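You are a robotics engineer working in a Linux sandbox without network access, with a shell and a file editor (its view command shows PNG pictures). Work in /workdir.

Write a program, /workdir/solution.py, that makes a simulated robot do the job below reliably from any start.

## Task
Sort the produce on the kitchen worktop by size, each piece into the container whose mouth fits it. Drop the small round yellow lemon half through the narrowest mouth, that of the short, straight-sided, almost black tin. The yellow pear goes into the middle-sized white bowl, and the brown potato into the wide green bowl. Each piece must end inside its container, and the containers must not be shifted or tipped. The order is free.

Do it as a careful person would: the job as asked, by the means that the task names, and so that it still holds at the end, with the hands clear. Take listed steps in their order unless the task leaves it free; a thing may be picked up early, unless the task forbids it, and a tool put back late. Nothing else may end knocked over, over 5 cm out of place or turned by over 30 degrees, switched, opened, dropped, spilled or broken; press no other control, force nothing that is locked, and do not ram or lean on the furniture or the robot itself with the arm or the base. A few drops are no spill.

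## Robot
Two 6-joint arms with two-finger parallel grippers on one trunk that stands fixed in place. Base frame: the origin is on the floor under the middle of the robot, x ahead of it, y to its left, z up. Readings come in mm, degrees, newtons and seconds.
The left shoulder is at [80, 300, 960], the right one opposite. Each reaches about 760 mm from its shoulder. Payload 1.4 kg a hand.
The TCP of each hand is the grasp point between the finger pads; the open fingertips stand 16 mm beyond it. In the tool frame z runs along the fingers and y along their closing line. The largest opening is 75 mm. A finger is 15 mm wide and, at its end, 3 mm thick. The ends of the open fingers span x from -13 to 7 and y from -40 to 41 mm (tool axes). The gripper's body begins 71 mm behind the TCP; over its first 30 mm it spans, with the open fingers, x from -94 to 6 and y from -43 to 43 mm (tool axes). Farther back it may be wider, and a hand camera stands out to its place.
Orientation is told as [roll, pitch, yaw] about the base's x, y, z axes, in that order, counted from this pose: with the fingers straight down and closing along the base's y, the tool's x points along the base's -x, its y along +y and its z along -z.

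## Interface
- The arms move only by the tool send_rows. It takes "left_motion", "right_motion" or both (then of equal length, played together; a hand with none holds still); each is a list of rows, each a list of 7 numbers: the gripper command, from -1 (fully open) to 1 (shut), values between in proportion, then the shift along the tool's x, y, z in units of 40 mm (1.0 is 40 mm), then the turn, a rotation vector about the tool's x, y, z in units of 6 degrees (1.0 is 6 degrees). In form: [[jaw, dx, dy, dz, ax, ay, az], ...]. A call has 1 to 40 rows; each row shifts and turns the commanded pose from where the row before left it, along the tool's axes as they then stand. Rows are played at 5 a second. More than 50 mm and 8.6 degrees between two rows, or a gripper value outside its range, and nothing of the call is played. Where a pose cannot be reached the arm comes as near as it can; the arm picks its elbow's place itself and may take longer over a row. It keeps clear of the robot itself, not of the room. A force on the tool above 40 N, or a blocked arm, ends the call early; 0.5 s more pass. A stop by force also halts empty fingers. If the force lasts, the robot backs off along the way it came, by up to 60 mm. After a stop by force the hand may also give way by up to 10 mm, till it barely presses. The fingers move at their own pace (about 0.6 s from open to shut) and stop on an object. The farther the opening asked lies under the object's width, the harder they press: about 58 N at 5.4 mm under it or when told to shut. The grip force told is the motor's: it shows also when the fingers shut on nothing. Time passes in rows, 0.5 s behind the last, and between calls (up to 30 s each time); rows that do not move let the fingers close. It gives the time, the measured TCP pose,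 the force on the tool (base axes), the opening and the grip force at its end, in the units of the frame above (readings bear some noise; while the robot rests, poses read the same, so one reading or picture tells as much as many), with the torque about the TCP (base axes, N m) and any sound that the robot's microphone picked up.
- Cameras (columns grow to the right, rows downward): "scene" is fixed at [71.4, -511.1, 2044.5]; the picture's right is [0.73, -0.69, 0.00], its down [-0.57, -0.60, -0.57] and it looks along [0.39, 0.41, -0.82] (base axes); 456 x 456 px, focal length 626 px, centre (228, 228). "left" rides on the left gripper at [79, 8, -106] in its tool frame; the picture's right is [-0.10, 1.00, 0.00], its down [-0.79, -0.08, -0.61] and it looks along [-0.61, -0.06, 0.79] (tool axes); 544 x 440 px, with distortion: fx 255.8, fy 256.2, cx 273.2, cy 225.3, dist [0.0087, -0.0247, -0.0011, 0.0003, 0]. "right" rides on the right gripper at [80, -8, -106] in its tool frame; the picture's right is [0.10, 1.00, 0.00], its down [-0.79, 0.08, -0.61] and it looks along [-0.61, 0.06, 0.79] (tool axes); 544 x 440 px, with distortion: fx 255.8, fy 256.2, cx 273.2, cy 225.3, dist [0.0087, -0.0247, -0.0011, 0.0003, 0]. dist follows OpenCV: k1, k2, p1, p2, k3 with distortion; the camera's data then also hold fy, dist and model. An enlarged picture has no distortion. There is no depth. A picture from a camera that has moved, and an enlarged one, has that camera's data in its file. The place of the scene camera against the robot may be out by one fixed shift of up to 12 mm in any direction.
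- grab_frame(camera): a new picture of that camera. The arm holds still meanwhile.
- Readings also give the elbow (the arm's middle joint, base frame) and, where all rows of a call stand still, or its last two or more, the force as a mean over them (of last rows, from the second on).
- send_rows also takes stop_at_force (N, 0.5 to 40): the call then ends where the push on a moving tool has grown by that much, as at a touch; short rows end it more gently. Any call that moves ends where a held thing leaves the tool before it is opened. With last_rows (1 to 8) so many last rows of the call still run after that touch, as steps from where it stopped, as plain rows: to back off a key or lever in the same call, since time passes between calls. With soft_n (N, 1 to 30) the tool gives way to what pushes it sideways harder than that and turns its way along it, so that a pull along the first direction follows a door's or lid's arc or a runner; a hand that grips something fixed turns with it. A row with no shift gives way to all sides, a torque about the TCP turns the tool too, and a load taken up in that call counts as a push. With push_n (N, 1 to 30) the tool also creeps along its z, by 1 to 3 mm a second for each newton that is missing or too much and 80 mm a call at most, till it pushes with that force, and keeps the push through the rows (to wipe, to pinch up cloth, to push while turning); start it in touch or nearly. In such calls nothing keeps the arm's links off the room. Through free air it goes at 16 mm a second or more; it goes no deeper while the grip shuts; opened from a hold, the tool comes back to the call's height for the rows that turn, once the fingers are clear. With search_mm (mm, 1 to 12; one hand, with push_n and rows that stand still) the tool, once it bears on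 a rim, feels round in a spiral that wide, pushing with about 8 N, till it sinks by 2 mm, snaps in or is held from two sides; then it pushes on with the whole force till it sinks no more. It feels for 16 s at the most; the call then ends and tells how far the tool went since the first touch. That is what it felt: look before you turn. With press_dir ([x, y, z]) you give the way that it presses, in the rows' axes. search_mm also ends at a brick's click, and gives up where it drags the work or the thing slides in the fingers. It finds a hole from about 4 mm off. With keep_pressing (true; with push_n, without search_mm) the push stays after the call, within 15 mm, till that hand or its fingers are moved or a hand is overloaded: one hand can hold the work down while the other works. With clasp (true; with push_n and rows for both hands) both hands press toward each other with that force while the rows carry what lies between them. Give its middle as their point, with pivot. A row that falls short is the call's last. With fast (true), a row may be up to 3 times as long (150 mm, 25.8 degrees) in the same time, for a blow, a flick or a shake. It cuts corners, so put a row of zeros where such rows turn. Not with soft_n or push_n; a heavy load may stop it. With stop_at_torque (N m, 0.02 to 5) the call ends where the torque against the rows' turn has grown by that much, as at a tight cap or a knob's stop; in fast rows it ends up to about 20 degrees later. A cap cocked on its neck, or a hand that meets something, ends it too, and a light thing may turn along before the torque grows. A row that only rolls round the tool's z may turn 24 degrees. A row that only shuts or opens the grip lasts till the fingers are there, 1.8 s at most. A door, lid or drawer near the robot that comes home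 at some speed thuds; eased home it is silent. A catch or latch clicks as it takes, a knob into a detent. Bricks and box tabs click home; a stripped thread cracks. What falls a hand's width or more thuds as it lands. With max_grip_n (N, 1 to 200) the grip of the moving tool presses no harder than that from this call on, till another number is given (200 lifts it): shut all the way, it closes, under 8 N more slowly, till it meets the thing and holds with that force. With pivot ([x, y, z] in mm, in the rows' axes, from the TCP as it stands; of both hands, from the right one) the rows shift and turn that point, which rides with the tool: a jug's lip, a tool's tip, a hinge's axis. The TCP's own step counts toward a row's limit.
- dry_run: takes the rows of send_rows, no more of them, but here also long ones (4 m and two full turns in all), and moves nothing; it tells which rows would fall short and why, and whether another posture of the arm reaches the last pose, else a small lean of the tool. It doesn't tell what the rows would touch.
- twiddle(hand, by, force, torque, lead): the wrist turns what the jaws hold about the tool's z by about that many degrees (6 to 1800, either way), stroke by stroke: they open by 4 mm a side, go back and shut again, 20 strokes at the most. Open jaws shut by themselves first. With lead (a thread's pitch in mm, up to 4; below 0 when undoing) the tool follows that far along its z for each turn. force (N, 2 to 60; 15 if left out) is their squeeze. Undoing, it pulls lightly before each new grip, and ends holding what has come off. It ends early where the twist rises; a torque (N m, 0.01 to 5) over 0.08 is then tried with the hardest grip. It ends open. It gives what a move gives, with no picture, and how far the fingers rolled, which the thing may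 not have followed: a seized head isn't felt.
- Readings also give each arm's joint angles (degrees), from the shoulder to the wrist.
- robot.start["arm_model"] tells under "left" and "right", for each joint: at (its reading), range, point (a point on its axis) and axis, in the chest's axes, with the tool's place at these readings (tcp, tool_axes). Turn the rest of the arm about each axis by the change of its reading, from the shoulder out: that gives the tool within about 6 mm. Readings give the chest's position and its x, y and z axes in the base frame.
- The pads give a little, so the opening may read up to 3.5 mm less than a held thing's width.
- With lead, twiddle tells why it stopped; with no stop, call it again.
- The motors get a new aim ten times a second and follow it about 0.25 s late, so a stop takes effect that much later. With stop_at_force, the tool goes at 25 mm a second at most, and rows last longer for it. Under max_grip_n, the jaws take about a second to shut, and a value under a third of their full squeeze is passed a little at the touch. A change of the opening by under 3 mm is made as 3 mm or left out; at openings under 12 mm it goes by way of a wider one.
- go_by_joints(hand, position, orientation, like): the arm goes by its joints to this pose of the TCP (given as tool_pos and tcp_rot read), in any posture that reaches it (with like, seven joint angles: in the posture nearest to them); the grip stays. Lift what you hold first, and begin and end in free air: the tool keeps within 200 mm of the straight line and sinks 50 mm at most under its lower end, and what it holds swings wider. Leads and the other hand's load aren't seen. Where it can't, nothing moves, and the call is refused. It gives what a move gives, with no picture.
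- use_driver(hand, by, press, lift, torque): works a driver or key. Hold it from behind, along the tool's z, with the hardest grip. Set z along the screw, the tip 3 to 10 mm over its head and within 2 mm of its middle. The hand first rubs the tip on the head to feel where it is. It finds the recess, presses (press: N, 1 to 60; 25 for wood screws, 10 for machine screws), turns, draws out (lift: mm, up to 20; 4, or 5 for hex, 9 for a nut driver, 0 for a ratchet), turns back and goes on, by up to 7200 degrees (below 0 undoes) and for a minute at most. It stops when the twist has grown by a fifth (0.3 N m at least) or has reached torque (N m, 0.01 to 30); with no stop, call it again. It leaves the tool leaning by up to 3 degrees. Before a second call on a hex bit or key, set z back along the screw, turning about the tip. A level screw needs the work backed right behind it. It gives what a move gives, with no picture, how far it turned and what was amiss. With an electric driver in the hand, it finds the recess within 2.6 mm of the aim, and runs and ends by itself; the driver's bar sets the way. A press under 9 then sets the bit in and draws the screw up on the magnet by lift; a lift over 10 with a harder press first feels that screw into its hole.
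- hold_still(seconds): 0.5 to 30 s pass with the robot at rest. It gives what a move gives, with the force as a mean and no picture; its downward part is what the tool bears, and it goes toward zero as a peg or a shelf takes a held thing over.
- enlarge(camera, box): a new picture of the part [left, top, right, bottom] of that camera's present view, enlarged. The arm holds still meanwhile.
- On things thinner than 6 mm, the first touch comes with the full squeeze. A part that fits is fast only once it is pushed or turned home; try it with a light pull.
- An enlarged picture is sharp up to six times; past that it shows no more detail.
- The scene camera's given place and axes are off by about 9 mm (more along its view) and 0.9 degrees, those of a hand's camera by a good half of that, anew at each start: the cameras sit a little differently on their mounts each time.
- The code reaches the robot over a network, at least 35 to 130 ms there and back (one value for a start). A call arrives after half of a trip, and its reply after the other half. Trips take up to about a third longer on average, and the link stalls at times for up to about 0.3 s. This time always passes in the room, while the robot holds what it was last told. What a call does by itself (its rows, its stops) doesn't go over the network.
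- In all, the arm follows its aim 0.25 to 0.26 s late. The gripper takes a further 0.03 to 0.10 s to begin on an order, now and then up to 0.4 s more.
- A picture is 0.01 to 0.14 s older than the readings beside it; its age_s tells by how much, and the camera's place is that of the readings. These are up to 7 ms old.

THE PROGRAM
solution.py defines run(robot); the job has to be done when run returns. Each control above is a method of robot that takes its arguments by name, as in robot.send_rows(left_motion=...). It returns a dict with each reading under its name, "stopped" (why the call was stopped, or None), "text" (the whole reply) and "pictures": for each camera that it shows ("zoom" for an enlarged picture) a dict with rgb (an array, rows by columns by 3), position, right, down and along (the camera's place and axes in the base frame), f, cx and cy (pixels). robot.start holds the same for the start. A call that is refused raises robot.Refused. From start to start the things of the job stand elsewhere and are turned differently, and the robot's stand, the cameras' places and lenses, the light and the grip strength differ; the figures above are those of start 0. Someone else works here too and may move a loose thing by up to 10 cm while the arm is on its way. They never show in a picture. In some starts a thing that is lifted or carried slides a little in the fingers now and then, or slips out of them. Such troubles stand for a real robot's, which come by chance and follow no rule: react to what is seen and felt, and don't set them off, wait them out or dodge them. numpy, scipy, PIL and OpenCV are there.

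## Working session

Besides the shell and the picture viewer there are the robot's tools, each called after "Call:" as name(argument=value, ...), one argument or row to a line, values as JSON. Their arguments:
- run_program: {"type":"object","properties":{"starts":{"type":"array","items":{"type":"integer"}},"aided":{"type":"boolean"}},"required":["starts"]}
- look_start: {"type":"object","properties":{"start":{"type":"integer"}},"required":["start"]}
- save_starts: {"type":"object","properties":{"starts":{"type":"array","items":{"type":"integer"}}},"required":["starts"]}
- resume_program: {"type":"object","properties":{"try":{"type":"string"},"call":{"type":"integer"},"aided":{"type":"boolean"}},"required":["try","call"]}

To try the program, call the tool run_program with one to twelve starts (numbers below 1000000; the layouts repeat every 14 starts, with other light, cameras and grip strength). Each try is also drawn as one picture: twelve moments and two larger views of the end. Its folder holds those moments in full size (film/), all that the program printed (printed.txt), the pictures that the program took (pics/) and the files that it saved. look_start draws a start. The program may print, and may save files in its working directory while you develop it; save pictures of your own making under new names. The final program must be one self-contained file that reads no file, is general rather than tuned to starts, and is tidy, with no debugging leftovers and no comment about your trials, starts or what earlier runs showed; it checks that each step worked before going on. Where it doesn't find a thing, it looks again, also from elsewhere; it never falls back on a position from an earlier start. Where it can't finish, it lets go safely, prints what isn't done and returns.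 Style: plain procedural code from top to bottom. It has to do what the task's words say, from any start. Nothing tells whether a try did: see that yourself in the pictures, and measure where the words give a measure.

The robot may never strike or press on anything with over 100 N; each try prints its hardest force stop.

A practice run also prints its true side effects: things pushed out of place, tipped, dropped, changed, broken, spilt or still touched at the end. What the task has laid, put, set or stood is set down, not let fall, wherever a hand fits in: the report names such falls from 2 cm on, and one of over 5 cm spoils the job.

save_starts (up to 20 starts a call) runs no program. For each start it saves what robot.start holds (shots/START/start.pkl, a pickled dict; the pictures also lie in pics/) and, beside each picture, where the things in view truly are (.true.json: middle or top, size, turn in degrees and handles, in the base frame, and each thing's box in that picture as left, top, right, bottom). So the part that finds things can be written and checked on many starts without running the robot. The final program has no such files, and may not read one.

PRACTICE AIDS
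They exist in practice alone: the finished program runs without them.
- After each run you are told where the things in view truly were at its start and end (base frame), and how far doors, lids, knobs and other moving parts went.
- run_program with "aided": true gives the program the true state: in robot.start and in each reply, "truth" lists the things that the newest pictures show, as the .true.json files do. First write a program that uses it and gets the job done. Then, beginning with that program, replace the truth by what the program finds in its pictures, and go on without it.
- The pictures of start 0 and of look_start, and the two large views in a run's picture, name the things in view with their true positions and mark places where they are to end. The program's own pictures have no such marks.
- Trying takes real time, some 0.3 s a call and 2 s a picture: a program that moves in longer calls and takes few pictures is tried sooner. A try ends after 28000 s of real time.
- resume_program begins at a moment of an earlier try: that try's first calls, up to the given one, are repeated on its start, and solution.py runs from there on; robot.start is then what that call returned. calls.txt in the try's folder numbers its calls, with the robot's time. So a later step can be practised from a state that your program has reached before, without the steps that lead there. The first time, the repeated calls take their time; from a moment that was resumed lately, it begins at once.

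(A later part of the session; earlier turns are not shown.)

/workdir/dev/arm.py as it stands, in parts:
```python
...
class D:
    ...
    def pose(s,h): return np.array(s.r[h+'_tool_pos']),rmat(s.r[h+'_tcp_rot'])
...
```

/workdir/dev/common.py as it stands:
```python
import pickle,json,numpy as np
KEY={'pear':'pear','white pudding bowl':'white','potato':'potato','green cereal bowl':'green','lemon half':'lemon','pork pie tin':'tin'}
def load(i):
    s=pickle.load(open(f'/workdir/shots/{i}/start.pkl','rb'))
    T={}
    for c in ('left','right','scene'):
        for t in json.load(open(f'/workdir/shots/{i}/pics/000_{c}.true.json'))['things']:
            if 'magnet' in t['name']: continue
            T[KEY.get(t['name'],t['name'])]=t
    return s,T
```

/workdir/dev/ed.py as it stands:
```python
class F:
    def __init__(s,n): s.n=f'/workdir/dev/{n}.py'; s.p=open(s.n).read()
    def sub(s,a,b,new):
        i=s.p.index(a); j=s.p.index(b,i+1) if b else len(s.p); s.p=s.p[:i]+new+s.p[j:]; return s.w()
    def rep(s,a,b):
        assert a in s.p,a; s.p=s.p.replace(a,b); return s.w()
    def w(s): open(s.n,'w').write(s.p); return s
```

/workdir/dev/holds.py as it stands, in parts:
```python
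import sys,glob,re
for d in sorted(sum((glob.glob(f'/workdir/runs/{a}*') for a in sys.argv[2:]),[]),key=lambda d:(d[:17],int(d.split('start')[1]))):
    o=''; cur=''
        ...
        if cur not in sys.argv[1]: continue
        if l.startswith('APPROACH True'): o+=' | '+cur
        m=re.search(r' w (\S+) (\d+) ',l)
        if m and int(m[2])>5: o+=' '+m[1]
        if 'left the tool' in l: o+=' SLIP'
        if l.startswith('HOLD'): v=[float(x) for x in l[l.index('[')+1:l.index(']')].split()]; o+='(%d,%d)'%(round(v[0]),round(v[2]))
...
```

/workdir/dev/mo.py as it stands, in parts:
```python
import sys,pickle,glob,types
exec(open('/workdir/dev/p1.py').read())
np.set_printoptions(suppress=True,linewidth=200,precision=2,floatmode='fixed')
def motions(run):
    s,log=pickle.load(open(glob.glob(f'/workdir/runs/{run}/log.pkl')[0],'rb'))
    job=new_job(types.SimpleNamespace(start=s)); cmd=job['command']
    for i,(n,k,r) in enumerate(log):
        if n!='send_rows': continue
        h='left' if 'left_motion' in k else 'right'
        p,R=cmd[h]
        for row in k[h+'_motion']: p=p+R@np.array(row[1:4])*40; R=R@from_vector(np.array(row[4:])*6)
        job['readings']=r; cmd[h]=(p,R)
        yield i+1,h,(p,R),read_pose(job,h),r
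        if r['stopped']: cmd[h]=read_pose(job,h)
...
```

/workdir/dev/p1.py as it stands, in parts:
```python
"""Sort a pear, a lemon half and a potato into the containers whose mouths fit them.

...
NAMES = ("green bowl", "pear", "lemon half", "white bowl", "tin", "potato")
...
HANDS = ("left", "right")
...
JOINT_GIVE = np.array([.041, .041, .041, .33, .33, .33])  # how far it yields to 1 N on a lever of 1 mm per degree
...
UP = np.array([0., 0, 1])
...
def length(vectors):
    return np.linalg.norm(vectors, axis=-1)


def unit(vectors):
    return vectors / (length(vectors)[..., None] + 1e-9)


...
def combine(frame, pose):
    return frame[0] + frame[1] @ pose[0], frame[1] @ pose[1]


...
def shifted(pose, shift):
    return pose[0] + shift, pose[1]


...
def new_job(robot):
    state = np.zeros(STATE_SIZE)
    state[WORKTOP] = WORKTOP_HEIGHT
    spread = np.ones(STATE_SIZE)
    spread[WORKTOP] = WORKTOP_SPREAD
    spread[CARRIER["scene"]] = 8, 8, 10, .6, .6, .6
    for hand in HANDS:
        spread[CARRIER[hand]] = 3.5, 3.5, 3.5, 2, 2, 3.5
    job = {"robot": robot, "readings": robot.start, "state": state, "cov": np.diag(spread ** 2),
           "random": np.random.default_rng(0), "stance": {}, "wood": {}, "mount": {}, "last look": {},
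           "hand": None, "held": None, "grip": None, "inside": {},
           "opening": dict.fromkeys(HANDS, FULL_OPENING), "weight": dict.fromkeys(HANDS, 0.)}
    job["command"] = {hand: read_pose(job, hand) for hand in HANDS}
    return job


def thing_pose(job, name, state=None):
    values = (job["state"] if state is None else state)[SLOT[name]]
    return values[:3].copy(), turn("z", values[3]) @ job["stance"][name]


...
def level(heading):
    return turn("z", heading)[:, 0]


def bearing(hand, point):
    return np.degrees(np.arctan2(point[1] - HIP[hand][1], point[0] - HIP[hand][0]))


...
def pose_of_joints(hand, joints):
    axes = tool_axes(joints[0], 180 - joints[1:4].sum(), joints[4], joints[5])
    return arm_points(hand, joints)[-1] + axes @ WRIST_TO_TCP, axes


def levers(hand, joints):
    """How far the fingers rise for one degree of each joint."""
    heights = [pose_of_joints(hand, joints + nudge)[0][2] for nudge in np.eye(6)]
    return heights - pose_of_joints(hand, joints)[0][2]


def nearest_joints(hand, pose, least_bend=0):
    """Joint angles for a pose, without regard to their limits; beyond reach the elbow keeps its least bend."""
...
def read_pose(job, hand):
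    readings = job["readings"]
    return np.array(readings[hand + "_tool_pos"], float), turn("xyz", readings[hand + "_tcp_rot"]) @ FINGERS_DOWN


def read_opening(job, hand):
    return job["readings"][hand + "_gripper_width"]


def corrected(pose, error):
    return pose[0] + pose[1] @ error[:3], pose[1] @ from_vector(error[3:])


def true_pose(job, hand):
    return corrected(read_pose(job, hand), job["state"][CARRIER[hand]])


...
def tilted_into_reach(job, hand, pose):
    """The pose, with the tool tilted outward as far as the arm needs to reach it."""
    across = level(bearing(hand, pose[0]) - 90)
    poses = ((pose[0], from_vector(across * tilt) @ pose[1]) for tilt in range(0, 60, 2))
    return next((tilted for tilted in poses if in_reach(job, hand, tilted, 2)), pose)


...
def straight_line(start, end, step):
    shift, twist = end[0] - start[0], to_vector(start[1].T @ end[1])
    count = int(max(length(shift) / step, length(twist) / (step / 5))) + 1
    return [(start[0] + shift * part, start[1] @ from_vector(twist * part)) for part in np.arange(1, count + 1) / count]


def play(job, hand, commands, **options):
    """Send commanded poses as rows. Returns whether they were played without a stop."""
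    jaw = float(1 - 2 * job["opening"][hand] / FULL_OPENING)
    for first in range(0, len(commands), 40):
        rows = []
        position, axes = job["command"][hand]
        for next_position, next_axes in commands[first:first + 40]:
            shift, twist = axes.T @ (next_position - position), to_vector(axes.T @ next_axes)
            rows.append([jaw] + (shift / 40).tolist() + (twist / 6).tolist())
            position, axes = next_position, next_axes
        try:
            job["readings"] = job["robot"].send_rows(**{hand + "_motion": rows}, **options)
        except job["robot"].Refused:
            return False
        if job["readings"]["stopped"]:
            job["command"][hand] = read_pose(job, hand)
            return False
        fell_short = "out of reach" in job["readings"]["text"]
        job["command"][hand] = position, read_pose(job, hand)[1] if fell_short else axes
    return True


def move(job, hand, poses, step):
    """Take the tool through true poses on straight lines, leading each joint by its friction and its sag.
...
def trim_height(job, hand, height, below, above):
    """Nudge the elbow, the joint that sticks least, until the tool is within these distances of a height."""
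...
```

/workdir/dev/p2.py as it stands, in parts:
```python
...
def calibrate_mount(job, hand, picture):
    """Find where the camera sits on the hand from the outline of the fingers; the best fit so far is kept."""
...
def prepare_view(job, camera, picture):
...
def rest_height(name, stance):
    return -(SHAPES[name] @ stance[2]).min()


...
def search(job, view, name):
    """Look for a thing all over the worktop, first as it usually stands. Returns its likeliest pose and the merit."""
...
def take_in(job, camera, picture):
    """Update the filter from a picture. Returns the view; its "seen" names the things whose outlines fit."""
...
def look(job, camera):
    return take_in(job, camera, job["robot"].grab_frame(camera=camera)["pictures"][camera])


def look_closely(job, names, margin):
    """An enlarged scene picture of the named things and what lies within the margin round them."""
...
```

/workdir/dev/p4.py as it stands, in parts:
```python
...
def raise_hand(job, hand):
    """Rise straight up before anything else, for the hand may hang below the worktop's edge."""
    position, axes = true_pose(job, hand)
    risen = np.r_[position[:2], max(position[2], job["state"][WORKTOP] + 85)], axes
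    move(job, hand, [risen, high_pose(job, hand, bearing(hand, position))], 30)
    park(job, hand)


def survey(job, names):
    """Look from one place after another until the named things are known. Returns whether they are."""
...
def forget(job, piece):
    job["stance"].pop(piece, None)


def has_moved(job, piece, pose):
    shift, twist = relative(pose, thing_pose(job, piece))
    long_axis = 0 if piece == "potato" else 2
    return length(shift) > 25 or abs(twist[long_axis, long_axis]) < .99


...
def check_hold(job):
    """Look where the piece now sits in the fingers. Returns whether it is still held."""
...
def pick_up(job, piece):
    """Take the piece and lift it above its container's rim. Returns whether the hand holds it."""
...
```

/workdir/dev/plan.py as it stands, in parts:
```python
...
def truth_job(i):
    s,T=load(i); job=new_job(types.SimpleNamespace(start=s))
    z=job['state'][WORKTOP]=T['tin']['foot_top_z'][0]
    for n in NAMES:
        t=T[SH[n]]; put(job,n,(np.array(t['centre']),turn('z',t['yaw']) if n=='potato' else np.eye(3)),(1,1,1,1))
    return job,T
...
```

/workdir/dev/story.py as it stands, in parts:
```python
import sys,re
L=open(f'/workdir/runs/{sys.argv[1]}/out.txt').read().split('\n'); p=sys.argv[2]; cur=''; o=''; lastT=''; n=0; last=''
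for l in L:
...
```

View /workdir/dev/v.png

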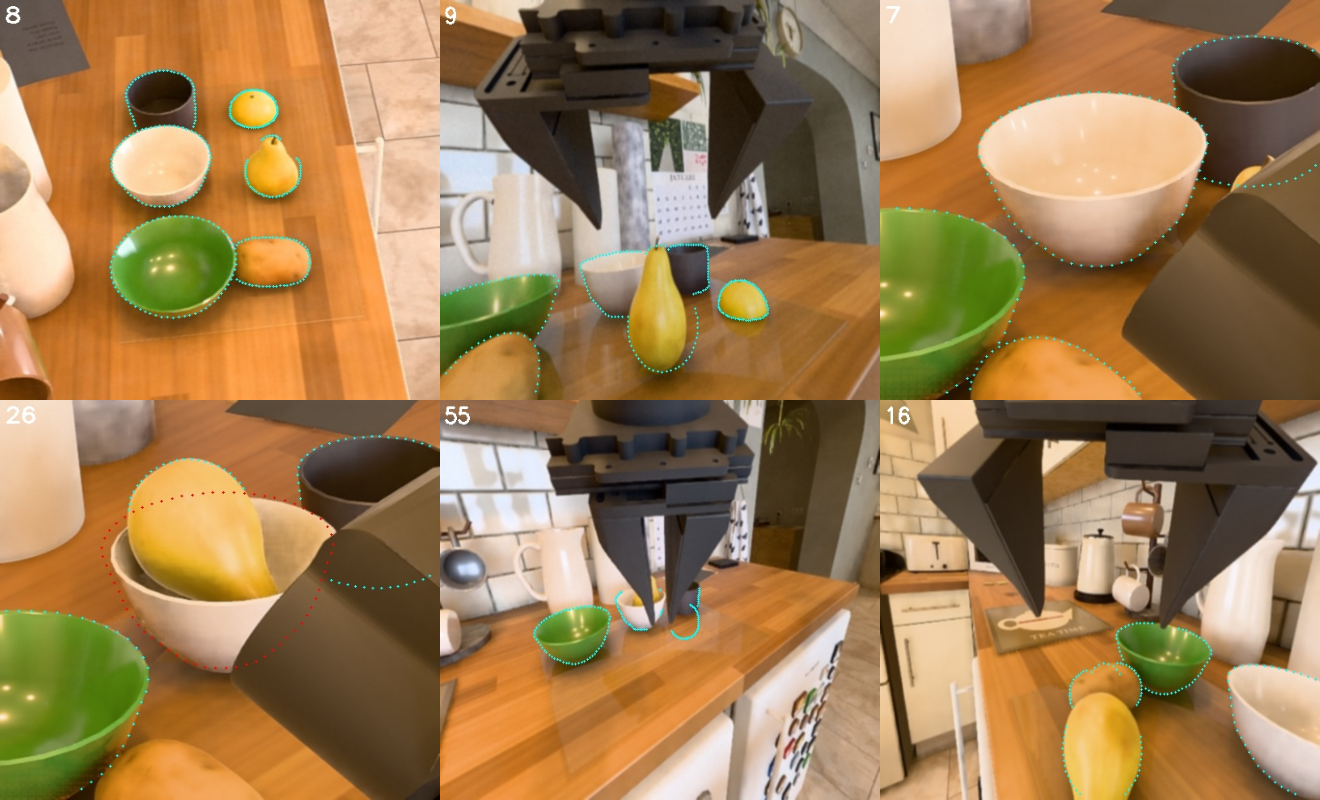

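```bash
cd /workdir && cat > dev/lw.py <<'E'
import sys,glob,re,pickle,types
exec(open('/workdir/dev/p1.py').read())
rows=[]
for d in sorted(sum((glob.glob(f'/workdir/runs/{a}*') for a in sys.argv[1:]),[])):
    s,log=pickle.load(open(d+'/log.pkl','rb')); L=open(d+'/out.txt').read().split('\n'); cur=''
    for i,l in enumerate(L):
        if l.startswith('GRASP'): cur=l.split()[1][:3]
        if l.startswith('LOOK'): look=l
        if cur=='lem' and l.startswith('APPROACH True'):
            n=int(L[i+1].split()[0][1:]); h=look.split()[2]; err=np.array(eval(re.search(r'\[.*?\]',look)[0])); z=float(look.split()[3][1:])
            e=np.array(eval(re.search(r'lem \S+?(\[.*?\])',look)[1]))
            T=[t for c in log[:n] for t in c[2].get('truth',[]) if t['name']=='lemon half' and c[0]!='send_rows'][-1]
            c=np.array(T['centre'])+e; out=[]
            prev=[x[2] for x in log[:n-1] if x[0]=='send_rows'][-1]
            for r in (prev,log[n-1][2]):
                P=corrected(read_pose({'readings':r},h),err); tip=P[0]+P[1]@[8.7,0,16]; fw=unit(P[1][:,2]*[1,1,0])
                out+=[(tip-c)@fw,(tip-c)@P[1][:,1],tip[2]-z]
            nxt='\n'.join(L[i:]).split('GRASP')[0]
            rows.append((log[n-1][2][h+'_gripper_width'],d[14:].replace('_start',' '),np.round(out,1).tolist(),'roll %.1f'%np.degrees(P[1][2,1]),'yaw %d'%((np.degrees(np.arctan2(fw[1],fw[0]))-T['yaw'])%180),'t',T['tilt'],'SLIP' if 'left the tool' in nxt else ''))
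for r in sorted(rows): print(*r)
E
python3 dev/lw.py 016 017 018
```

```text
55.7 018 14 [-1.4, 1.3, 0.4, 2.9, 1.5, 3.0] roll 0.1 yaw 11 t 0 
56.4 018 14 [-1.2, -0.1, 0.7, 2.8, -0.5, 2.5] roll -0.1 yaw 10 t 0 
56.4 018 18 [2.3, -0.7, 0.2, 5.0, -1.2, 1.9] roll -0.1 yaw 10 t 0 SLIP
56.6 016 0 [0.6, -1.2, -0.2, 3.3, -1.4, 1.6] roll -0.2 yaw 11 t 0 
56.6 018 16 [-0.7, 1.2, 0.8, 1.4, 0.6, 2.0] roll -0.1 yaw 16 t 0 
56.7 018 17 [-0.5, 0.3, 0.7, 2.3, -1.1, 2.7] roll -0.2 yaw 12 t 0 SLIP
57.0 016 6 [0.0, -0.8, -0.2, 3.2, -0.9, 1.3] roll -0.0 yaw 15 t 0 
57.2 018 16 [-1.4, -0.0, -0.0, 1.4, 0.2, 1.4] roll -0.2 yaw 16 t 0 
57.3 017 5 [-1.2, -0.2, -0.3, 1.4, -0.5, 1.0] roll -0.2 yaw 17 t 0 
57.7 018 17 [1.2, -0.3, 0.5, 2.9, 0.1, 1.4] roll 0.2 yaw 15 t 0 SLIP
58.3 016 8 [-0.7, 0.5, 0.3, 1.9, -0.2, 1.5] roll 0.0 yaw 18 t 0 
58.3 017 4 [-0.8, -0.5, -0.3, -0.1, -0.3, 0.5] roll -0.0 yaw 11 t 0 
58.4 018 14 [0.4, -0.4, -0.1, 1.3, 0.3, -0.3] roll 0.1 yaw 11 t 0 
58.5 018 15 [1.0, 0.2, -0.3, 1.9, 0.1, -0.2] roll 0.1 yaw 3 t 0 
58.6 017 13 [-0.1, -0.7, 0.8, 1.4, 0.4, 0.6] roll 0.3 yaw 24 t 0 
58.6 017 19 [-0.1, 0.8, 0.6, 0.2, -0.1, 0.5] roll -0.2 yaw 140 t 0 
58.6 018 16 [1.3, -1.0, -0.9, 1.7, -0.4, -0.9] roll 0.1 yaw 16 t 0 
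58.8 018 21 [0.6, 0.6, 0.2, 1.0, 0.9, 0.2] roll -0.1 yaw 2 t 0 
58.8 018 21 [2.4, 1.5, 0.1, 2.5, 1.2, 0.2] roll 0.0 yaw 25 t 0 
58.9 016 1 [0.7, 0.9, -0.1, 0.9, 0.7, -0.1] roll 0.3 yaw 3 t 0 
58.9 017 23 [2.2, 0.2, 0.2, 2.3, -0.0, -0.3] roll 0.0 yaw 17 t 0 
58.9 017 9 [-0.9, 0.8, 0.7, -0.5, 0.3, 0.0] roll -0.1 yaw 13 t 0 
59.1 017 2 [-0.2, -0.2, -0.2, 0.6, -0.8, 0.3] roll -0.0 yaw 17 t 0 SLIP
59.1 017 7 [1.3, -0.1, 0.5, 2.3, 0.7, 0.3] roll 0.0 yaw 3 t 0 
59.1 018 18 [4.4, 0.0, -0.7, 4.0, 0.6, -0.8] roll -0.1 yaw 11 t 0 
59.1 018 21 [2.4, 0.5, 0.2, 3.1, 0.3, -0.1] roll 0.2 yaw 25 t 0 
59.2 017 11 [-0.5, 0.0, 0.2, 0.5, 1.2, 0.1] roll 0.1 yaw 7 t 0 
59.2 017 12 [-1.1, 0.5, -0.1, -0.1, 0.4, -0.1] roll 0.1 yaw 12 t 0 
59.2 018 18 [-1.8, 0.2, 0.2, 0.5, 0.8, -0.4] roll -0.1 yaw 11 t 0 
59.3 017 10 [1.1, -0.0, -0.2, 1.8, -0.4, -0.6] roll 0.2 yaw 10 t 0 
59.3 018 17 [1.2, 1.4, 0.0, 1.9, 1.7, -0.3] roll 0.1 yaw 14 t 0 
59.4 018 15 [3.4, 1.1, 18.7, 3.3, 1.6, 18.8] roll 0.5 yaw 55 t 147 
59.4 018 15 [4.3, -1.6, 17.4, 4.1, -2.0, 16.0] roll 0.2 yaw 60 t 147 
59.5 017 3 [0.7, 1.6, -0.1, 0.9, 1.4, -0.3] roll 0.1 yaw 16 t 0 
59.5 018 17 [1.9, -0.7, 0.2, 1.8, 0.1, -0.6] roll 0.2 yaw 12 t 0 
59.5 018 18 [-1.6, -2.5, -0.3, -1.4, -1.0, -0.3] roll 0.0 yaw 11 t 0 
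```

```bash
cd /workdir/dev && python3 - <<'E'
from ed import F
f=F('p1')
f.rep('''def set_opening(''','''def press_down(job, hand, force):
    """Lower the command by as much as the soft joints yield to this force on the fingertips."""
    joints = nearest_joints(hand, job["command"][hand])
    lowered = pose_of_joints(hand, joints - force * JOINT_GIVE * levers(hand, joints))
    return play(job, hand, straight_line(job["command"][hand], lowered, 8))


def set_opening(''')
f=F('p3')
f.sub("def grip_point","def grasp_pose",'''def lies_flat(job, piece):
    """Whether the piece is widest right at the worktop, so that only the very fingertips get there."""
    return rest_height(piece, job["stance"][piece]) < 12


def grip_point(job, piece):
    """Where the piece's middle belongs in the tool frame."""
    return np.array((5, 0, 12) if lies_flat(job, piece) else (0, 0, 5))


def long_axis(job, piece):
    return thing_pose(job, piece)[1][:, 0 if piece == "potato" else 2]


''')
f.rep('''    middle, stance = thing_pose(job, piece)
    long_axis = stance[:, 0 if piece == "potato" else 2]
''','''    middle, axis = thing_pose(job, piece)[0], long_axis(job, piece)
''')
f.rep("abs(long_axis[2]) > .94","abs(axis[2]) > .94")
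f.rep("np.arctan2(long_axis[1], long_axis[0])","np.arctan2(axis[1], axis[0])")
f.rep('''"way": way, "pose": thing_pose(job, piece)}''','''"way": way,
                        "middle": thing_pose(job, piece)[0], "skew": abs(long_axis(job, piece) @ pose[1][:, 1])}''')
f=F('p4')
f.sub("def has_moved","def approach",'''def has_moved(job, piece, plan):
    """Whether the piece now lies so differently that the grasp has to be planned anew."""
    return (length(thing_pose(job, piece)[0] - plan["middle"]) > 25
            or abs(long_axis(job, piece) @ plan["axes"][:, 1]) > plan["skew"] + .2)


''')
f.rep('has_moved(job, piece, plan["pose"])','has_moved(job, piece, plan)')
f.rep('''    return trim_height(job, hand, height, 5, .7 if piece == "lemon half" else 4)
''','''    return trim_height(job, hand, height, 5, 4) and (not lies_flat(job, piece) or press_down(job, hand, 1.2))
''')
f.rep('18 if job["held"] else 30','22 if job["held"] else 30')
E
cat > e8.py <<'E'
def run(robot):
    job = new_job(robot)
    for hand in HANDS: calibrate_mount(job, hand, robot.start["pictures"][hand])
    take_in(job, "scene", robot.start["pictures"]["scene"])
    for hand in HANDS: raise_hand(job, hand)
    look_closely(job, list(job["stance"]), 120); survey(job, NAMES)
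    for piece,n in (('lemon half',14),('potato',8),('pear',8)):
        for k in range(n):
            if not survey(job,[piece]) or piece in job['inside']: break
            ok=pick_up(job,piece); h=job['hand']
            if ok:
                Q=true_pose(job,h); ok=move(job,h,[shifted(Q,[-20,0,-25]),shifted(Q,[0,0,-50])],6) and check_hold(job)
                if ok: move(job,h,[shifted(job['taken'],UP)],6)
            if job['held']:
                P=combine(job['taken'],job['grip']); S=job['stance'][piece]
                set_opening(job,h,75); job['held']=None; job['weight'][h]=0
                move(job,h,[tilted_into_reach(job,h,shifted(true_pose(job,h),UP*70-40*level(bearing(h,P[0]))))],15); forget(job,piece); look(job,h)
E
cd ..; cat dev/p1.py dev/p2.py dev/p3.py dev/p4.py dev/e8.py dev/dbg.py > solution.py
python3 - <<'E'
import cv2,numpy as np,re
for r in ('018_start15','018_start17'):
    L=open(f'runs/{r}/out.txt').read().split('\n'); c=[]; o=[]
    for l in L:
        if l.startswith('COLOUR'): c.append(round(float(l.split()[1]),2))
        if l.startswith('LOOK'): 
            if c and int(l.split()[1])>58: o.append((int(l.split()[1]),l.split()[2][0],c))
            c=[]
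    print(r,o[:14],o[-8:])
E
```

```text
018_start15 [(118, 's', [0.09]), (119, 's', [0.06]), (120, 's', [0.02]), (121, 's', [0.1]), (122, 's', [0.07]), (123, 's', [0.01]), (124, 'r', [0.0]), (138, 's', [0.1]), (139, 's', [0.07]), (140, 's', [0.01]), (141, 's', [0.1]), (142, 's', [0.06]), (143, 's', [0.02]), (144, 'r', [0.0])] [(139, 's', [0.07]), (140, 's', [0.01]), (141, 's', [0.1]), (142, 's', [0.06]), (143, 's', [0.02]), (144, 'r', [0.0]), (155, 's', [0.04]), (162, 's', [0.98])]
018_start17 [(95, 's', [0.95]), (96, 's', [0.4])] [(95, 's', [0.95]), (96, 's', [0.4])]
```

Call:
run_program(
  starts=[0,9,2,17],
  aided=true,
)

```text
start 0: the program ran to its end; ended at 723 s after 517 calls; force stops 0; side effects: none; picture: runs/019_start0/film.png
truly, at the start (base frame, mm): pear middle [604.0, -17.0, 963.0], turned 3.0 degrees; white pudding bowl middle [725.0, -21.0, 947.0], turned 3.0 degrees; potato middle [597.0, 123.0, 940.0], turned 3.0 degrees; green cereal bowl middle [706.0, 138.0, 944.0], turned 3.0 degrees; lemon half middle [612.0, -157.0, 930.0], turned 3.0 degrees; pork pie tin middle [731.0, -151.0, 944.0], turned 3.0 degrees; desert magnet middle [447.0, 213.0, 709.0], turned -87.0 degrees; harbour magnet middle [476.0, -345.0, 699.0], turned -87.0 degrees; forest magnet middle [472.0, -266.0, 645.0], turned -87.0 degrees; vineyard magnet middle [440.0, 342.0, 636.0], turned -87.0 degrees; zoo magnet middle [476.0, -344.0, 623.0], turned -87.0 degrees; castle magnet middle [481.0, -433.0, 655.0], turned -87.0 degrees; highlands magnet middle [485.0, -511.0, 708.0], turned -87.0 degrees; small glass board middle [618.0, 484.0, 911.0], turned 3.0 degrees; safari magnet middle [450.0, 151.0, 614.0], turned -87.0 degrees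; glacier magnet middle [457.0, 27.0, 739.0], turned -87.0 degrees
truly, at the end (base frame, mm): pear middle [601.0, -16.0, 963.0], turned 4.0 degrees; white pudding bowl middle [725.0, -21.0, 947.0], turned 3.0 degrees; potato middle [590.0, 101.0, 940.0], turned 0.0 degrees; green cereal bowl middle [706.0, 138.0, 944.0], turned 3.0 degrees; lemon half middle [597.0, -145.0, 930.0], turned 0.0 degrees; pork pie tin middle [731.0, -151.0, 944.0], turned 3.0 degrees; large glass board middle [644.0, -5.0, 911.0], turned 3.0 degrees; glacier magnet middle [457.0, 27.0, 739.0], turned -87.0 degrees; white jug middle [897.0, 138.0, 1014.0], turned 83.0 degrees; kitchen roll middle [936.0, -30.0, 1024.0], turned 3.0 degrees; small glass board middle [618.0, 484.0, 911.0], turned 3.0 degrees; reef magnet middle [456.0, 37.0, 644.0], turned -87.0 degrees; desert magnet middle [447.0, 213.0, 709.0], turned -87.0 degrees; bag holder middle [991.0, -147.0, 1089.0], turned 3.0 degrees
in 0

start 9: the program ran to its end; ended at 680 s after 512 calls; force stops 0; side effects: none; picture: runs/019_start9/film.png
truly, at the start (base frame, mm): pear middle [449.0, -448.0, 963.0], turned -47.0 degrees; white pudding bowl middle [523.0, -542.0, 947.0], turned -47.0 degrees; potato middle [551.0, -352.0, 940.0], turned -47.0 degrees; green cereal bowl middle [633.0, -426.0, 944.0], turned -47.0 degrees; lemon half middle [346.0, -543.0, 930.0], turned -47.0 degrees; pork pie tin middle [428.0, -631.0, 944.0], turned -47.0 degrees; harbour magnet middle [116.0, -560.0, 699.0], turned -137.0 degrees; forest magnet middle [173.0, -506.0, 645.0], turned -137.0 degrees; large glass board middle [483.0, -470.0, 911.0], turned -47.0 degrees; castle magnet middle [51.0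, -620.0, 655.0], turned -137.0 degrees; zoo magnet middle [116.0, -560.0, 623.0], turned -137.0 degrees; fjord magnet middle [173.0, -506.0, 569.0], turned -137.0 degrees; moors magnet middle [53.0, -619.0, 579.0], turned -137.0 degrees; dunes magnet middle [114.0, -561.0, 546.0], turned -137.0 degrees; grey envelope middle [398.0, -913.0, 910.0], its own corners [[294.0, -979.0, 910.0], [388.0, -1035.0, 909.0], [502.0, -847.0, 909.0], [408.0, -790.0, 909.0]], 100% lying open
truly, at the end (base frame, mm): pear middle [462.0, -436.0, 963.0], turned -49.0 degrees; white pudding bowl middle [523.0, -542.0, 947.0], turned -47.0 degrees; potato middle [556.0, -346.0, 940.0], turned -51.0 degrees; green cereal bowl middle [634.0, -426.0, 944.0], turned -47.0 degrees; lemon half middle [350.0, -562.0, 930.0], turned -46.0 degrees; pork pie tin middle [428.0, -631.0, 944.0], turned -47.0 degrees; large glass board middle [483.0, -470.0, 911.0], turned -47.0 degrees; kitchen roll middle [722.0, -685.0, 1024.0], turned -47.0 degrees; desert magnet middle [524.0, -180.0, 709.0], turned -137.0 degrees; white jug middle [826.0, -547.0, 1014.0], turned 33.0 degrees
in 0

start 2: the program ran to its end; ended at 713 s after 514 calls; force stops 0; side effects: none; picture: runs/019_start2/film.png
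truly, at the start (base frame, mm): pear middle [604.0, 36.0, 969.0], turned 3.0 degrees; white pudding bowl middle [724.0, 31.0, 953.0], turned 3.0 degrees; potato middle [597.0, 175.0, 946.0], turned 3.0 degrees; green cereal bowl middle [706.0, 191.0, 951.0], turned 3.0 degrees; lemon half middle [611.0, -104.0, 936.0], turned 3.0 degrees; pork pie tin middle [730.0, -98.0, 950.0], turned 3.0 degrees; desert magnet middle [448.0, 266.0, 715.0], turned -87.0 degrees; harbour magnet middle [475.0, -291.0, 705.0], turned -87.0 degrees; highlands magnet middle [483.0, -458.0, 714.0], turned -87.0 degrees; castle magnet middle [479.0, -380.0, 661.0], turned -87.0 degrees; forest magnet middle [471.0, -213.0, 651.0], turned -87.0 degrees; glacier magnet middle [457.0, 81.0, 745.0], turned -87.0 degrees; zoo magnet middle [475.0, -291.0, 629.0], turned -87.0 degrees; vineyard magnet middle [441.0, 395.0, 642.0], turned -87.0 degrees; lakes magnet middle [487.0, -539.0, 745.0], turned -87.0 degrees; safari magnet middle [451.0, 204.0, 620.0], turned -87.0 degrees
truly, at the end (base frame, mm): pear middle [605.0, 67.0, 969.0], turned 4.0 degrees; white pudding bowl middle [724.0, 31.0, 953.0], turned 3.0 degrees; potato middle [594.0, 172.0, 946.0], turned -1.0 degrees; green cereal bowl middle [706.0, 191.0, 951.0], turned 3.0 degrees; lemon half middle [600.0, -94.0, 936.0], turned 1.0 degrees; pork pie tin middle [730.0, -99.0, 950.0], turned 3.0 degrees; large glass board middle [643.0, 47.0, 917.0], turned 3.0 degrees; glacier magnet middle [457.0, 81.0, 745.0], turned -87.0 degrees; white jug middle [888.0, 189.0, 1020.0], turned 83.0 degrees; kitchen roll middle [926.0, 21.0, 1030.0], turned 3.0 degrees; desert magnet middle [448.0, 266.0, 715.0], turned -87.0 degrees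; reef magnet middle [456.0, 90.0, 650.0], turned -87.0 degrees; harbour magnet middle [475.0, -291.0, 705.0], turned -87.0 degrees; white mug middle [830.0, 438.0, 999.0], turned -92.0 degrees; safari magnet middle [451.0, 204.0, 620.0], turned -87.0 degrees; grey mug middle [900.0, 364.0, 1089.0], turned 8.0 degrees
in 0

start 17: the program ran to its end; ended at 737 s after 527 calls; force stops 0; side effects: none; picture: runs/019_start17/film.png
truly, at the start (base frame, mm): pear middle [622.0, -85.0, 972.0], turned -5.0 degrees; white pudding bowl middle [741.0, -105.0, 956.0], turned -5.0 degrees; potato middle [633.0, 54.0, 949.0], turned -5.0 degrees; green cereal bowl middle [744.0, 55.0, 953.0], turned -5.0 degrees; lemon half middle [611.0, -225.0, 939.0], turned -5.0 degrees; pork pie tin middle [730.0, -235.0, 953.0], turned -5.0 degrees; harbour magnet middle [452.0, -393.0, 708.0], turned -95.0 degrees; desert magnet middle [497.0, 163.0, 718.0], turned -95.0 degrees; forest magnet middle [458.0, -314.0, 654.0], turned -95.0 degrees; vineyard magnet middle [508.0, 293.0, 645.0], turned -95.0 degrees; zoo magnet middle [452.0, -393.0, 632.0], turned -95.0 degrees; castle magnet middle [444.0, -481.0, 664.0], turned -95.0 degrees; highlands magnet middle [438.0, -559.0, 717.0], turned -95.0 degrees; fjord magnet middle [458.0, -314.0, 578.0], turned -95.0 degrees; glacier magnet middle [482.0, -22.0, 748.0], turned -95.0 degrees; small glass board middle [703.0, 410.0, 920.0], turned -5.0 degrees
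truly, at the end (base frame, mm): pear middle [628.0, -92.0, 972.0], turned -4.0 degrees; white pudding bowl middle [741.0, -105.0, 956.0], turned -5.0 degrees; potato middle [647.0, 44.0, 949.0], turned -8.0 degrees; green cereal bowl middle [750.0, 55.0, 953.0], turned -5.0 degrees; lemon half middle [627.0, -207.0, 939.0], turned -1.0 degrees; pork pie tin middle [730.0, -235.0, 953.0], turned -5.0 degrees; large glass board middle [663.0, -79.0, 920.0], turned -5.0 degrees; kitchen roll middle [947.0, -142.0, 1033.0], turned -5.0 degrees; white jug middle [932.0, 29.0, 1023.0], turned 75.0 degrees; bag holder middle [986.0, -266.0, 1098.0], turned -5.0 degrees; desert magnet middle [497.0, 163.0, 718.0], turned -95.0 degrees; small glass board middle [703.0, 410.0, 920.0], turned -5.0 degrees
in 0
```

```bash
cd /workdir && cat > dev/holds2.py <<'E'
import sys,glob,re
for d in sorted(sum((glob.glob(f'/workdir/runs/{a}*') for a in sys.argv[1:]),[]),key=lambda d:(d[:17],int(d.split('start')[1]))):
    G=[]; cur=''; txt=open(d+'/out.txt').read()
    for l in txt.split('\n'):
        if l.startswith('GRASP'): cur=l.split()[1][:3]
        if l.startswith('APPROACH True'): G.append([cur])
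        m=re.search(r' w (\S+) (\d+) ',l)
        if m and int(m[2])>5: G[-1].append(float(m[1]))
        if 'left the tool' in l: G[-1].append('SLIP'+re.search(r'row (\d+)',l)[1])
    o=''; last=''
    for g in G:
        if g[0]!=last: o+=' | '+g[0]; last=g[0]
        w=[x for x in g[1:] if isinstance(x,float)]
        o+=' %.1f'%w[0] if w and len(w)==len(g)-1 and max(w)-min(w)<.7 else ' '+str(g[1:]).replace(' ','')
    print(d[14:].replace('_start',' '),'reach',txt.count('out of reach'),'AF',txt.count('APPROACH False'),o)
E
python3 dev/holds2.py 019
```

```text
019 0 reach 0 AF 0  | lem [58.8,'SLIP9'] 58.2 58.9 58.6 58.8 58.9 58.6 58.9 59.1 58.9 [59.1,'SLIP7'] [58.5,58.5,58.5,57.1] [58.8,'SLIP8'] 58.5 | pot 65.8 64.6 64.9 [64.4,64.4,63.7,63.7] 64.2 64.0 64.6 64.2 | pea 61.9 61.8 61.8 61.5 61.8 61.8 [61.9,61.0,61.0,61.0] 62.0
019 2 reach 0 AF 0  | lem [58.5,57.4,57.4,57.4] [59.1,57.7,57.7,57.7] [58.8,'SLIP6'] 58.8 59.1 [59.1,58.8,57.1,57.1] [59.1,'SLIP8'] 58.8 [59.1,'SLIP9'] 59.1 59.1 [59.1,'SLIP9'] 59.1 59.4 | pot 65.2 65.5 65.5 65.5 65.5 65.5 65.5 65.5 | pea 63.3 63.8 63.6 63.3 62.7 63.8 63.0 63.6
019 9 reach 0 AF 0  | lem 58.9 [58.9,'SLIP6'] [58.6,58.6,58.6,57.4] 58.9 58.9 58.6 [58.6,'SLIP6'] [58.6,'SLIP8'] 58.6 58.9 58.6 58.6 58.9 [58.6,'SLIP9'] | pot 65.1 65.1 64.5 64.8 64.8 64.8 64.8 63.9 | pea 62.0 61.7 61.4 61.4 61.4 61.7 61.7 61.4
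019 17 reach 0 AF 0  | lem 59.5 [59.0,58.0,58.0,58.0] [59.3,'SLIP9'] [59.3,59.3,57.7,56.7] [59.3,59.3,59.3,57.7] 59.3 [59.5,58.0,58.0,58.0] 59.5 59.5 59.5 59.5 59.3 59.5 59.5 | pot [67.1,66.0,66.0,66.0] 64.5 65.0 [65.3,64.5,64.0,64.0] 65.0 64.7 64.5 63.7 | pea 61.9 62.4 62.1 62.1 62.4 62.1 62.4 62.4
```

```bash
cd /workdir && python3 - <<'E'
import cv2,numpy as np
L=[('018_start17',60),('018_start17',63),('018_start17',66),('018_start15',118),('018_start15',124),('018_start15',126),('017_start7',8),('017_start9',17)]
ims=[cv2.resize(cv2.imread(f'runs/{r}/o{k:02d}.jpg'),(330,300)) for r,k in L]
cv2.imwrite('dev/v.png',np.vstack([np.hstack(ims[:4]),np.hstack(ims[4:])]))
E
grep -B4 "^LOOK 6[03] " runs/018_start17/out.txt | cut -c1-200
```

```text
   search white bowl was [0.09 0.81] 0.24 ([789.0, -308.0, 926.0], 0) T ([735.0, -105.0, 956.0], 0, -6.0)
   search tin was [0.   0.78] 0 None T ([742.0, -236.0, 953.0], 0, -7.0)
   search pear was [0.   0.43] 0 None T ([742.0, -102.0, 985.0], 120, -169.0)
   search lemon half was [0 0] 0 None T ([745.0, -236.0, 943.0], 0, -19.0)
LOOK 60 scene z927.4 [-14.5, 1.1, -19.8, 0.3, 1.0, 0.8]  whi 0.09/0.8[-5,-4,5] tin 0.00/0.8[-4,-2,4] pea 0.00/0.4[49,-65,-23]
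--
       err [-10.4   2.4  -2.1] W 0.95
  #169 t311 r n11 at [ 208.5 -512.9 1099.9] tilt 30 F [ 0  3 -2] w 52.3 0  
       err [-0.7  0.1 -2.5] W 0.14
   search lemon half was [0 0] 0 None T ([745.0, -236.0, 943.0], 0, -19.0)
LOOK 63 scene z927.6 [-14.3, 0.9, -19.9, 0.3, 0.9, 0.8]  whi 0.73/0.8[-5,-4,5] tin 0.96/0.8[-5,-3,5] pea 1.00/0.4[49,-65,-23]
```

View /workdir/dev/v.png

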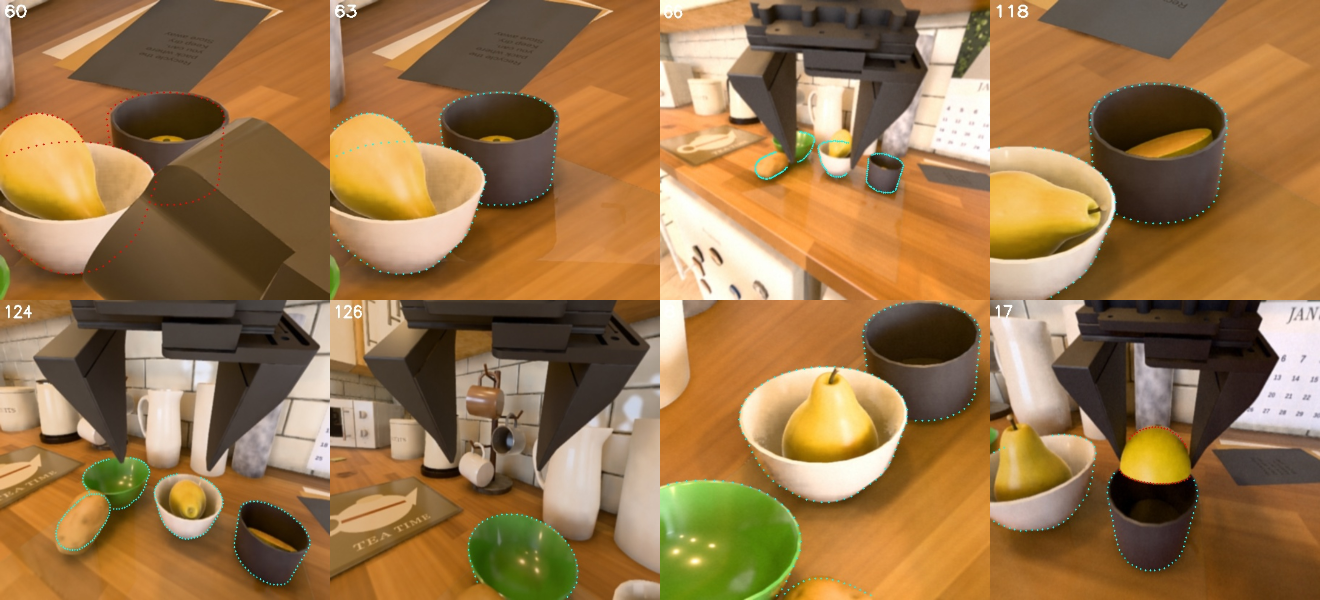

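```bash
cd /workdir && python3 - <<'E'
import sys; sys.path.insert(0,'dev')
from plan import *
import pickle
E=[]
for i in range(60):
    s,T=load(i); d=np.array(s['pictures']['scene']['position'])-T['tin']['centre']; E.append(int(np.degrees(np.arctan2(d[2],length(d[:2])))))
print(sorted(E))
for run in ('018_start17','017_start7','017_start4'):
    s,log=pickle.load(open(f'runs/{run}/log.pkl','rb')); job,T=truth_job(int(run.split('start')[1]))
    for h in HANDS: calibrate_mount(job,h,s['pictures'][h])
    W={}
    for n,k,r in log:
        if n=='send_rows': job['readings']=r; continue
        c=k['camera']; prepare_view(job,c,r['pictures']['zoom' if n=='enlarge' else c]); W.setdefault(c,[]).append(job['wood'][c])
    for c in W: print(run,c,len(W[c]),np.round(np.percentile(W[c],[0,10,50,90,100],axis=0).T,2).tolist())
E
```

```text
[30, 31, 31, 31, 32, 34, 34, 35, 35, 36, 37, 38, 38, 39, 40, 40, 40, 40, 41, 42, 42, 42, 43, 45, 46, 46, 47, 47, 47, 48, 48, 49, 49, 49, 49, 51, 51, 51, 53, 53, 54, 54, 54, 55, 55, 55, 55, 56, 56, 57, 57, 58, 58, 59, 59, 60, 60, 61, 63, 66]
018_start17 left 33 [[0.42, 0.43, 0.45, 0.48, 0.49], [0.67, 0.69, 0.73, 0.87, 0.9], [4.52, 4.78, 4.93, 4.99, 5.05]]
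018_start17 right 52 [[0.4, 0.4, 0.41, 0.43, 0.44], [0.62, 0.62, 0.69, 0.84, 0.87], [4.85, 4.9, 4.97, 5.03, 5.1]]
018_start17 scene 45 [[0.28, 0.29, 0.45, 0.46, 0.47], [0.55, 0.57, 0.89, 0.91, 0.97], [4.3, 4.37, 4.82, 4.91, 4.92]]
017_start7 left 1 [[0.3, 0.3, 0.3, 0.3, 0.3], [0.63, 0.63, 0.63, 0.63, 0.63], [5.02, 5.02, 5.02, 5.02, 5.02]]
017_start7 right 19 [[0.38, 0.38, 0.39, 0.4, 0.4], [0.67, 0.69, 0.74, 0.79, 0.83], [4.61, 4.77, 4.87, 4.94, 4.96]]
017_start7 scene 5 [[0.39, 0.39, 0.4, 0.41, 0.41], [0.79, 0.79, 0.8, 0.87, 0.88], [4.92, 4.92, 4.93, 4.96, 4.97]]
017_start4 left 13 [[0.33, 0.33, 0.35, 0.39, 0.39], [0.56, 0.57, 0.73, 0.92, 0.97], [4.6, 4.63, 4.7, 4.78, 4.86]]
017_start4 right 7 [[0.36, 0.36, 0.37, 0.38, 0.39], [0.59, 0.59, 0.62, 0.7, 0.76], [4.75, 4.76, 4.78, 4.83, 4.84]]
017_start4 scene 4 [[0.38, 0.38, 0.39, 0.4, 0.4], [0.59, 0.64, 0.74, 0.84, 0.88], [4.7, 4.72, 4.77, 4.84, 4.87]]
```

```bash
cd /workdir && cat > dev/mk.py <<'E'
import sys; sys.path.insert(0,'dev')
from plan import *
import pickle
ims=[]
for run,which in (('018_start17',0),('018_start14',0),('018_start21',0)):
    s,log=pickle.load(open(f'runs/{run}/log.pkl','rb')); job,T=truth_job(int(run.split('start')[1])); j=0
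    L=[l for l in open(f'runs/{run}/out.txt') if l.startswith('LOOK') and 'scene' in l]; job['state'][:6]=eval(L[-1][L[-1].index('['):L[-1].index(']')+1])
    for n,k,r in log:
        if n=='send_rows': job['readings']=r; continue
        if k['camera']=='scene' and n=='grab_frame':
            v=prepare_view(job,'scene',r['pictures']['scene']); im=np.clip(255*(v['rgb']/255)**.6,0,255).astype(np.uint8)
            cv2.drawContours(im,cv2.findContours(v['mask'],1,1)[0],-1,(0,255,255)); ims.append(im); break
cv2.imwrite('dev/v.png',np.hstack(ims)[...,::-1])
E
python3 dev/mk.py
```

```text
(no output)
```

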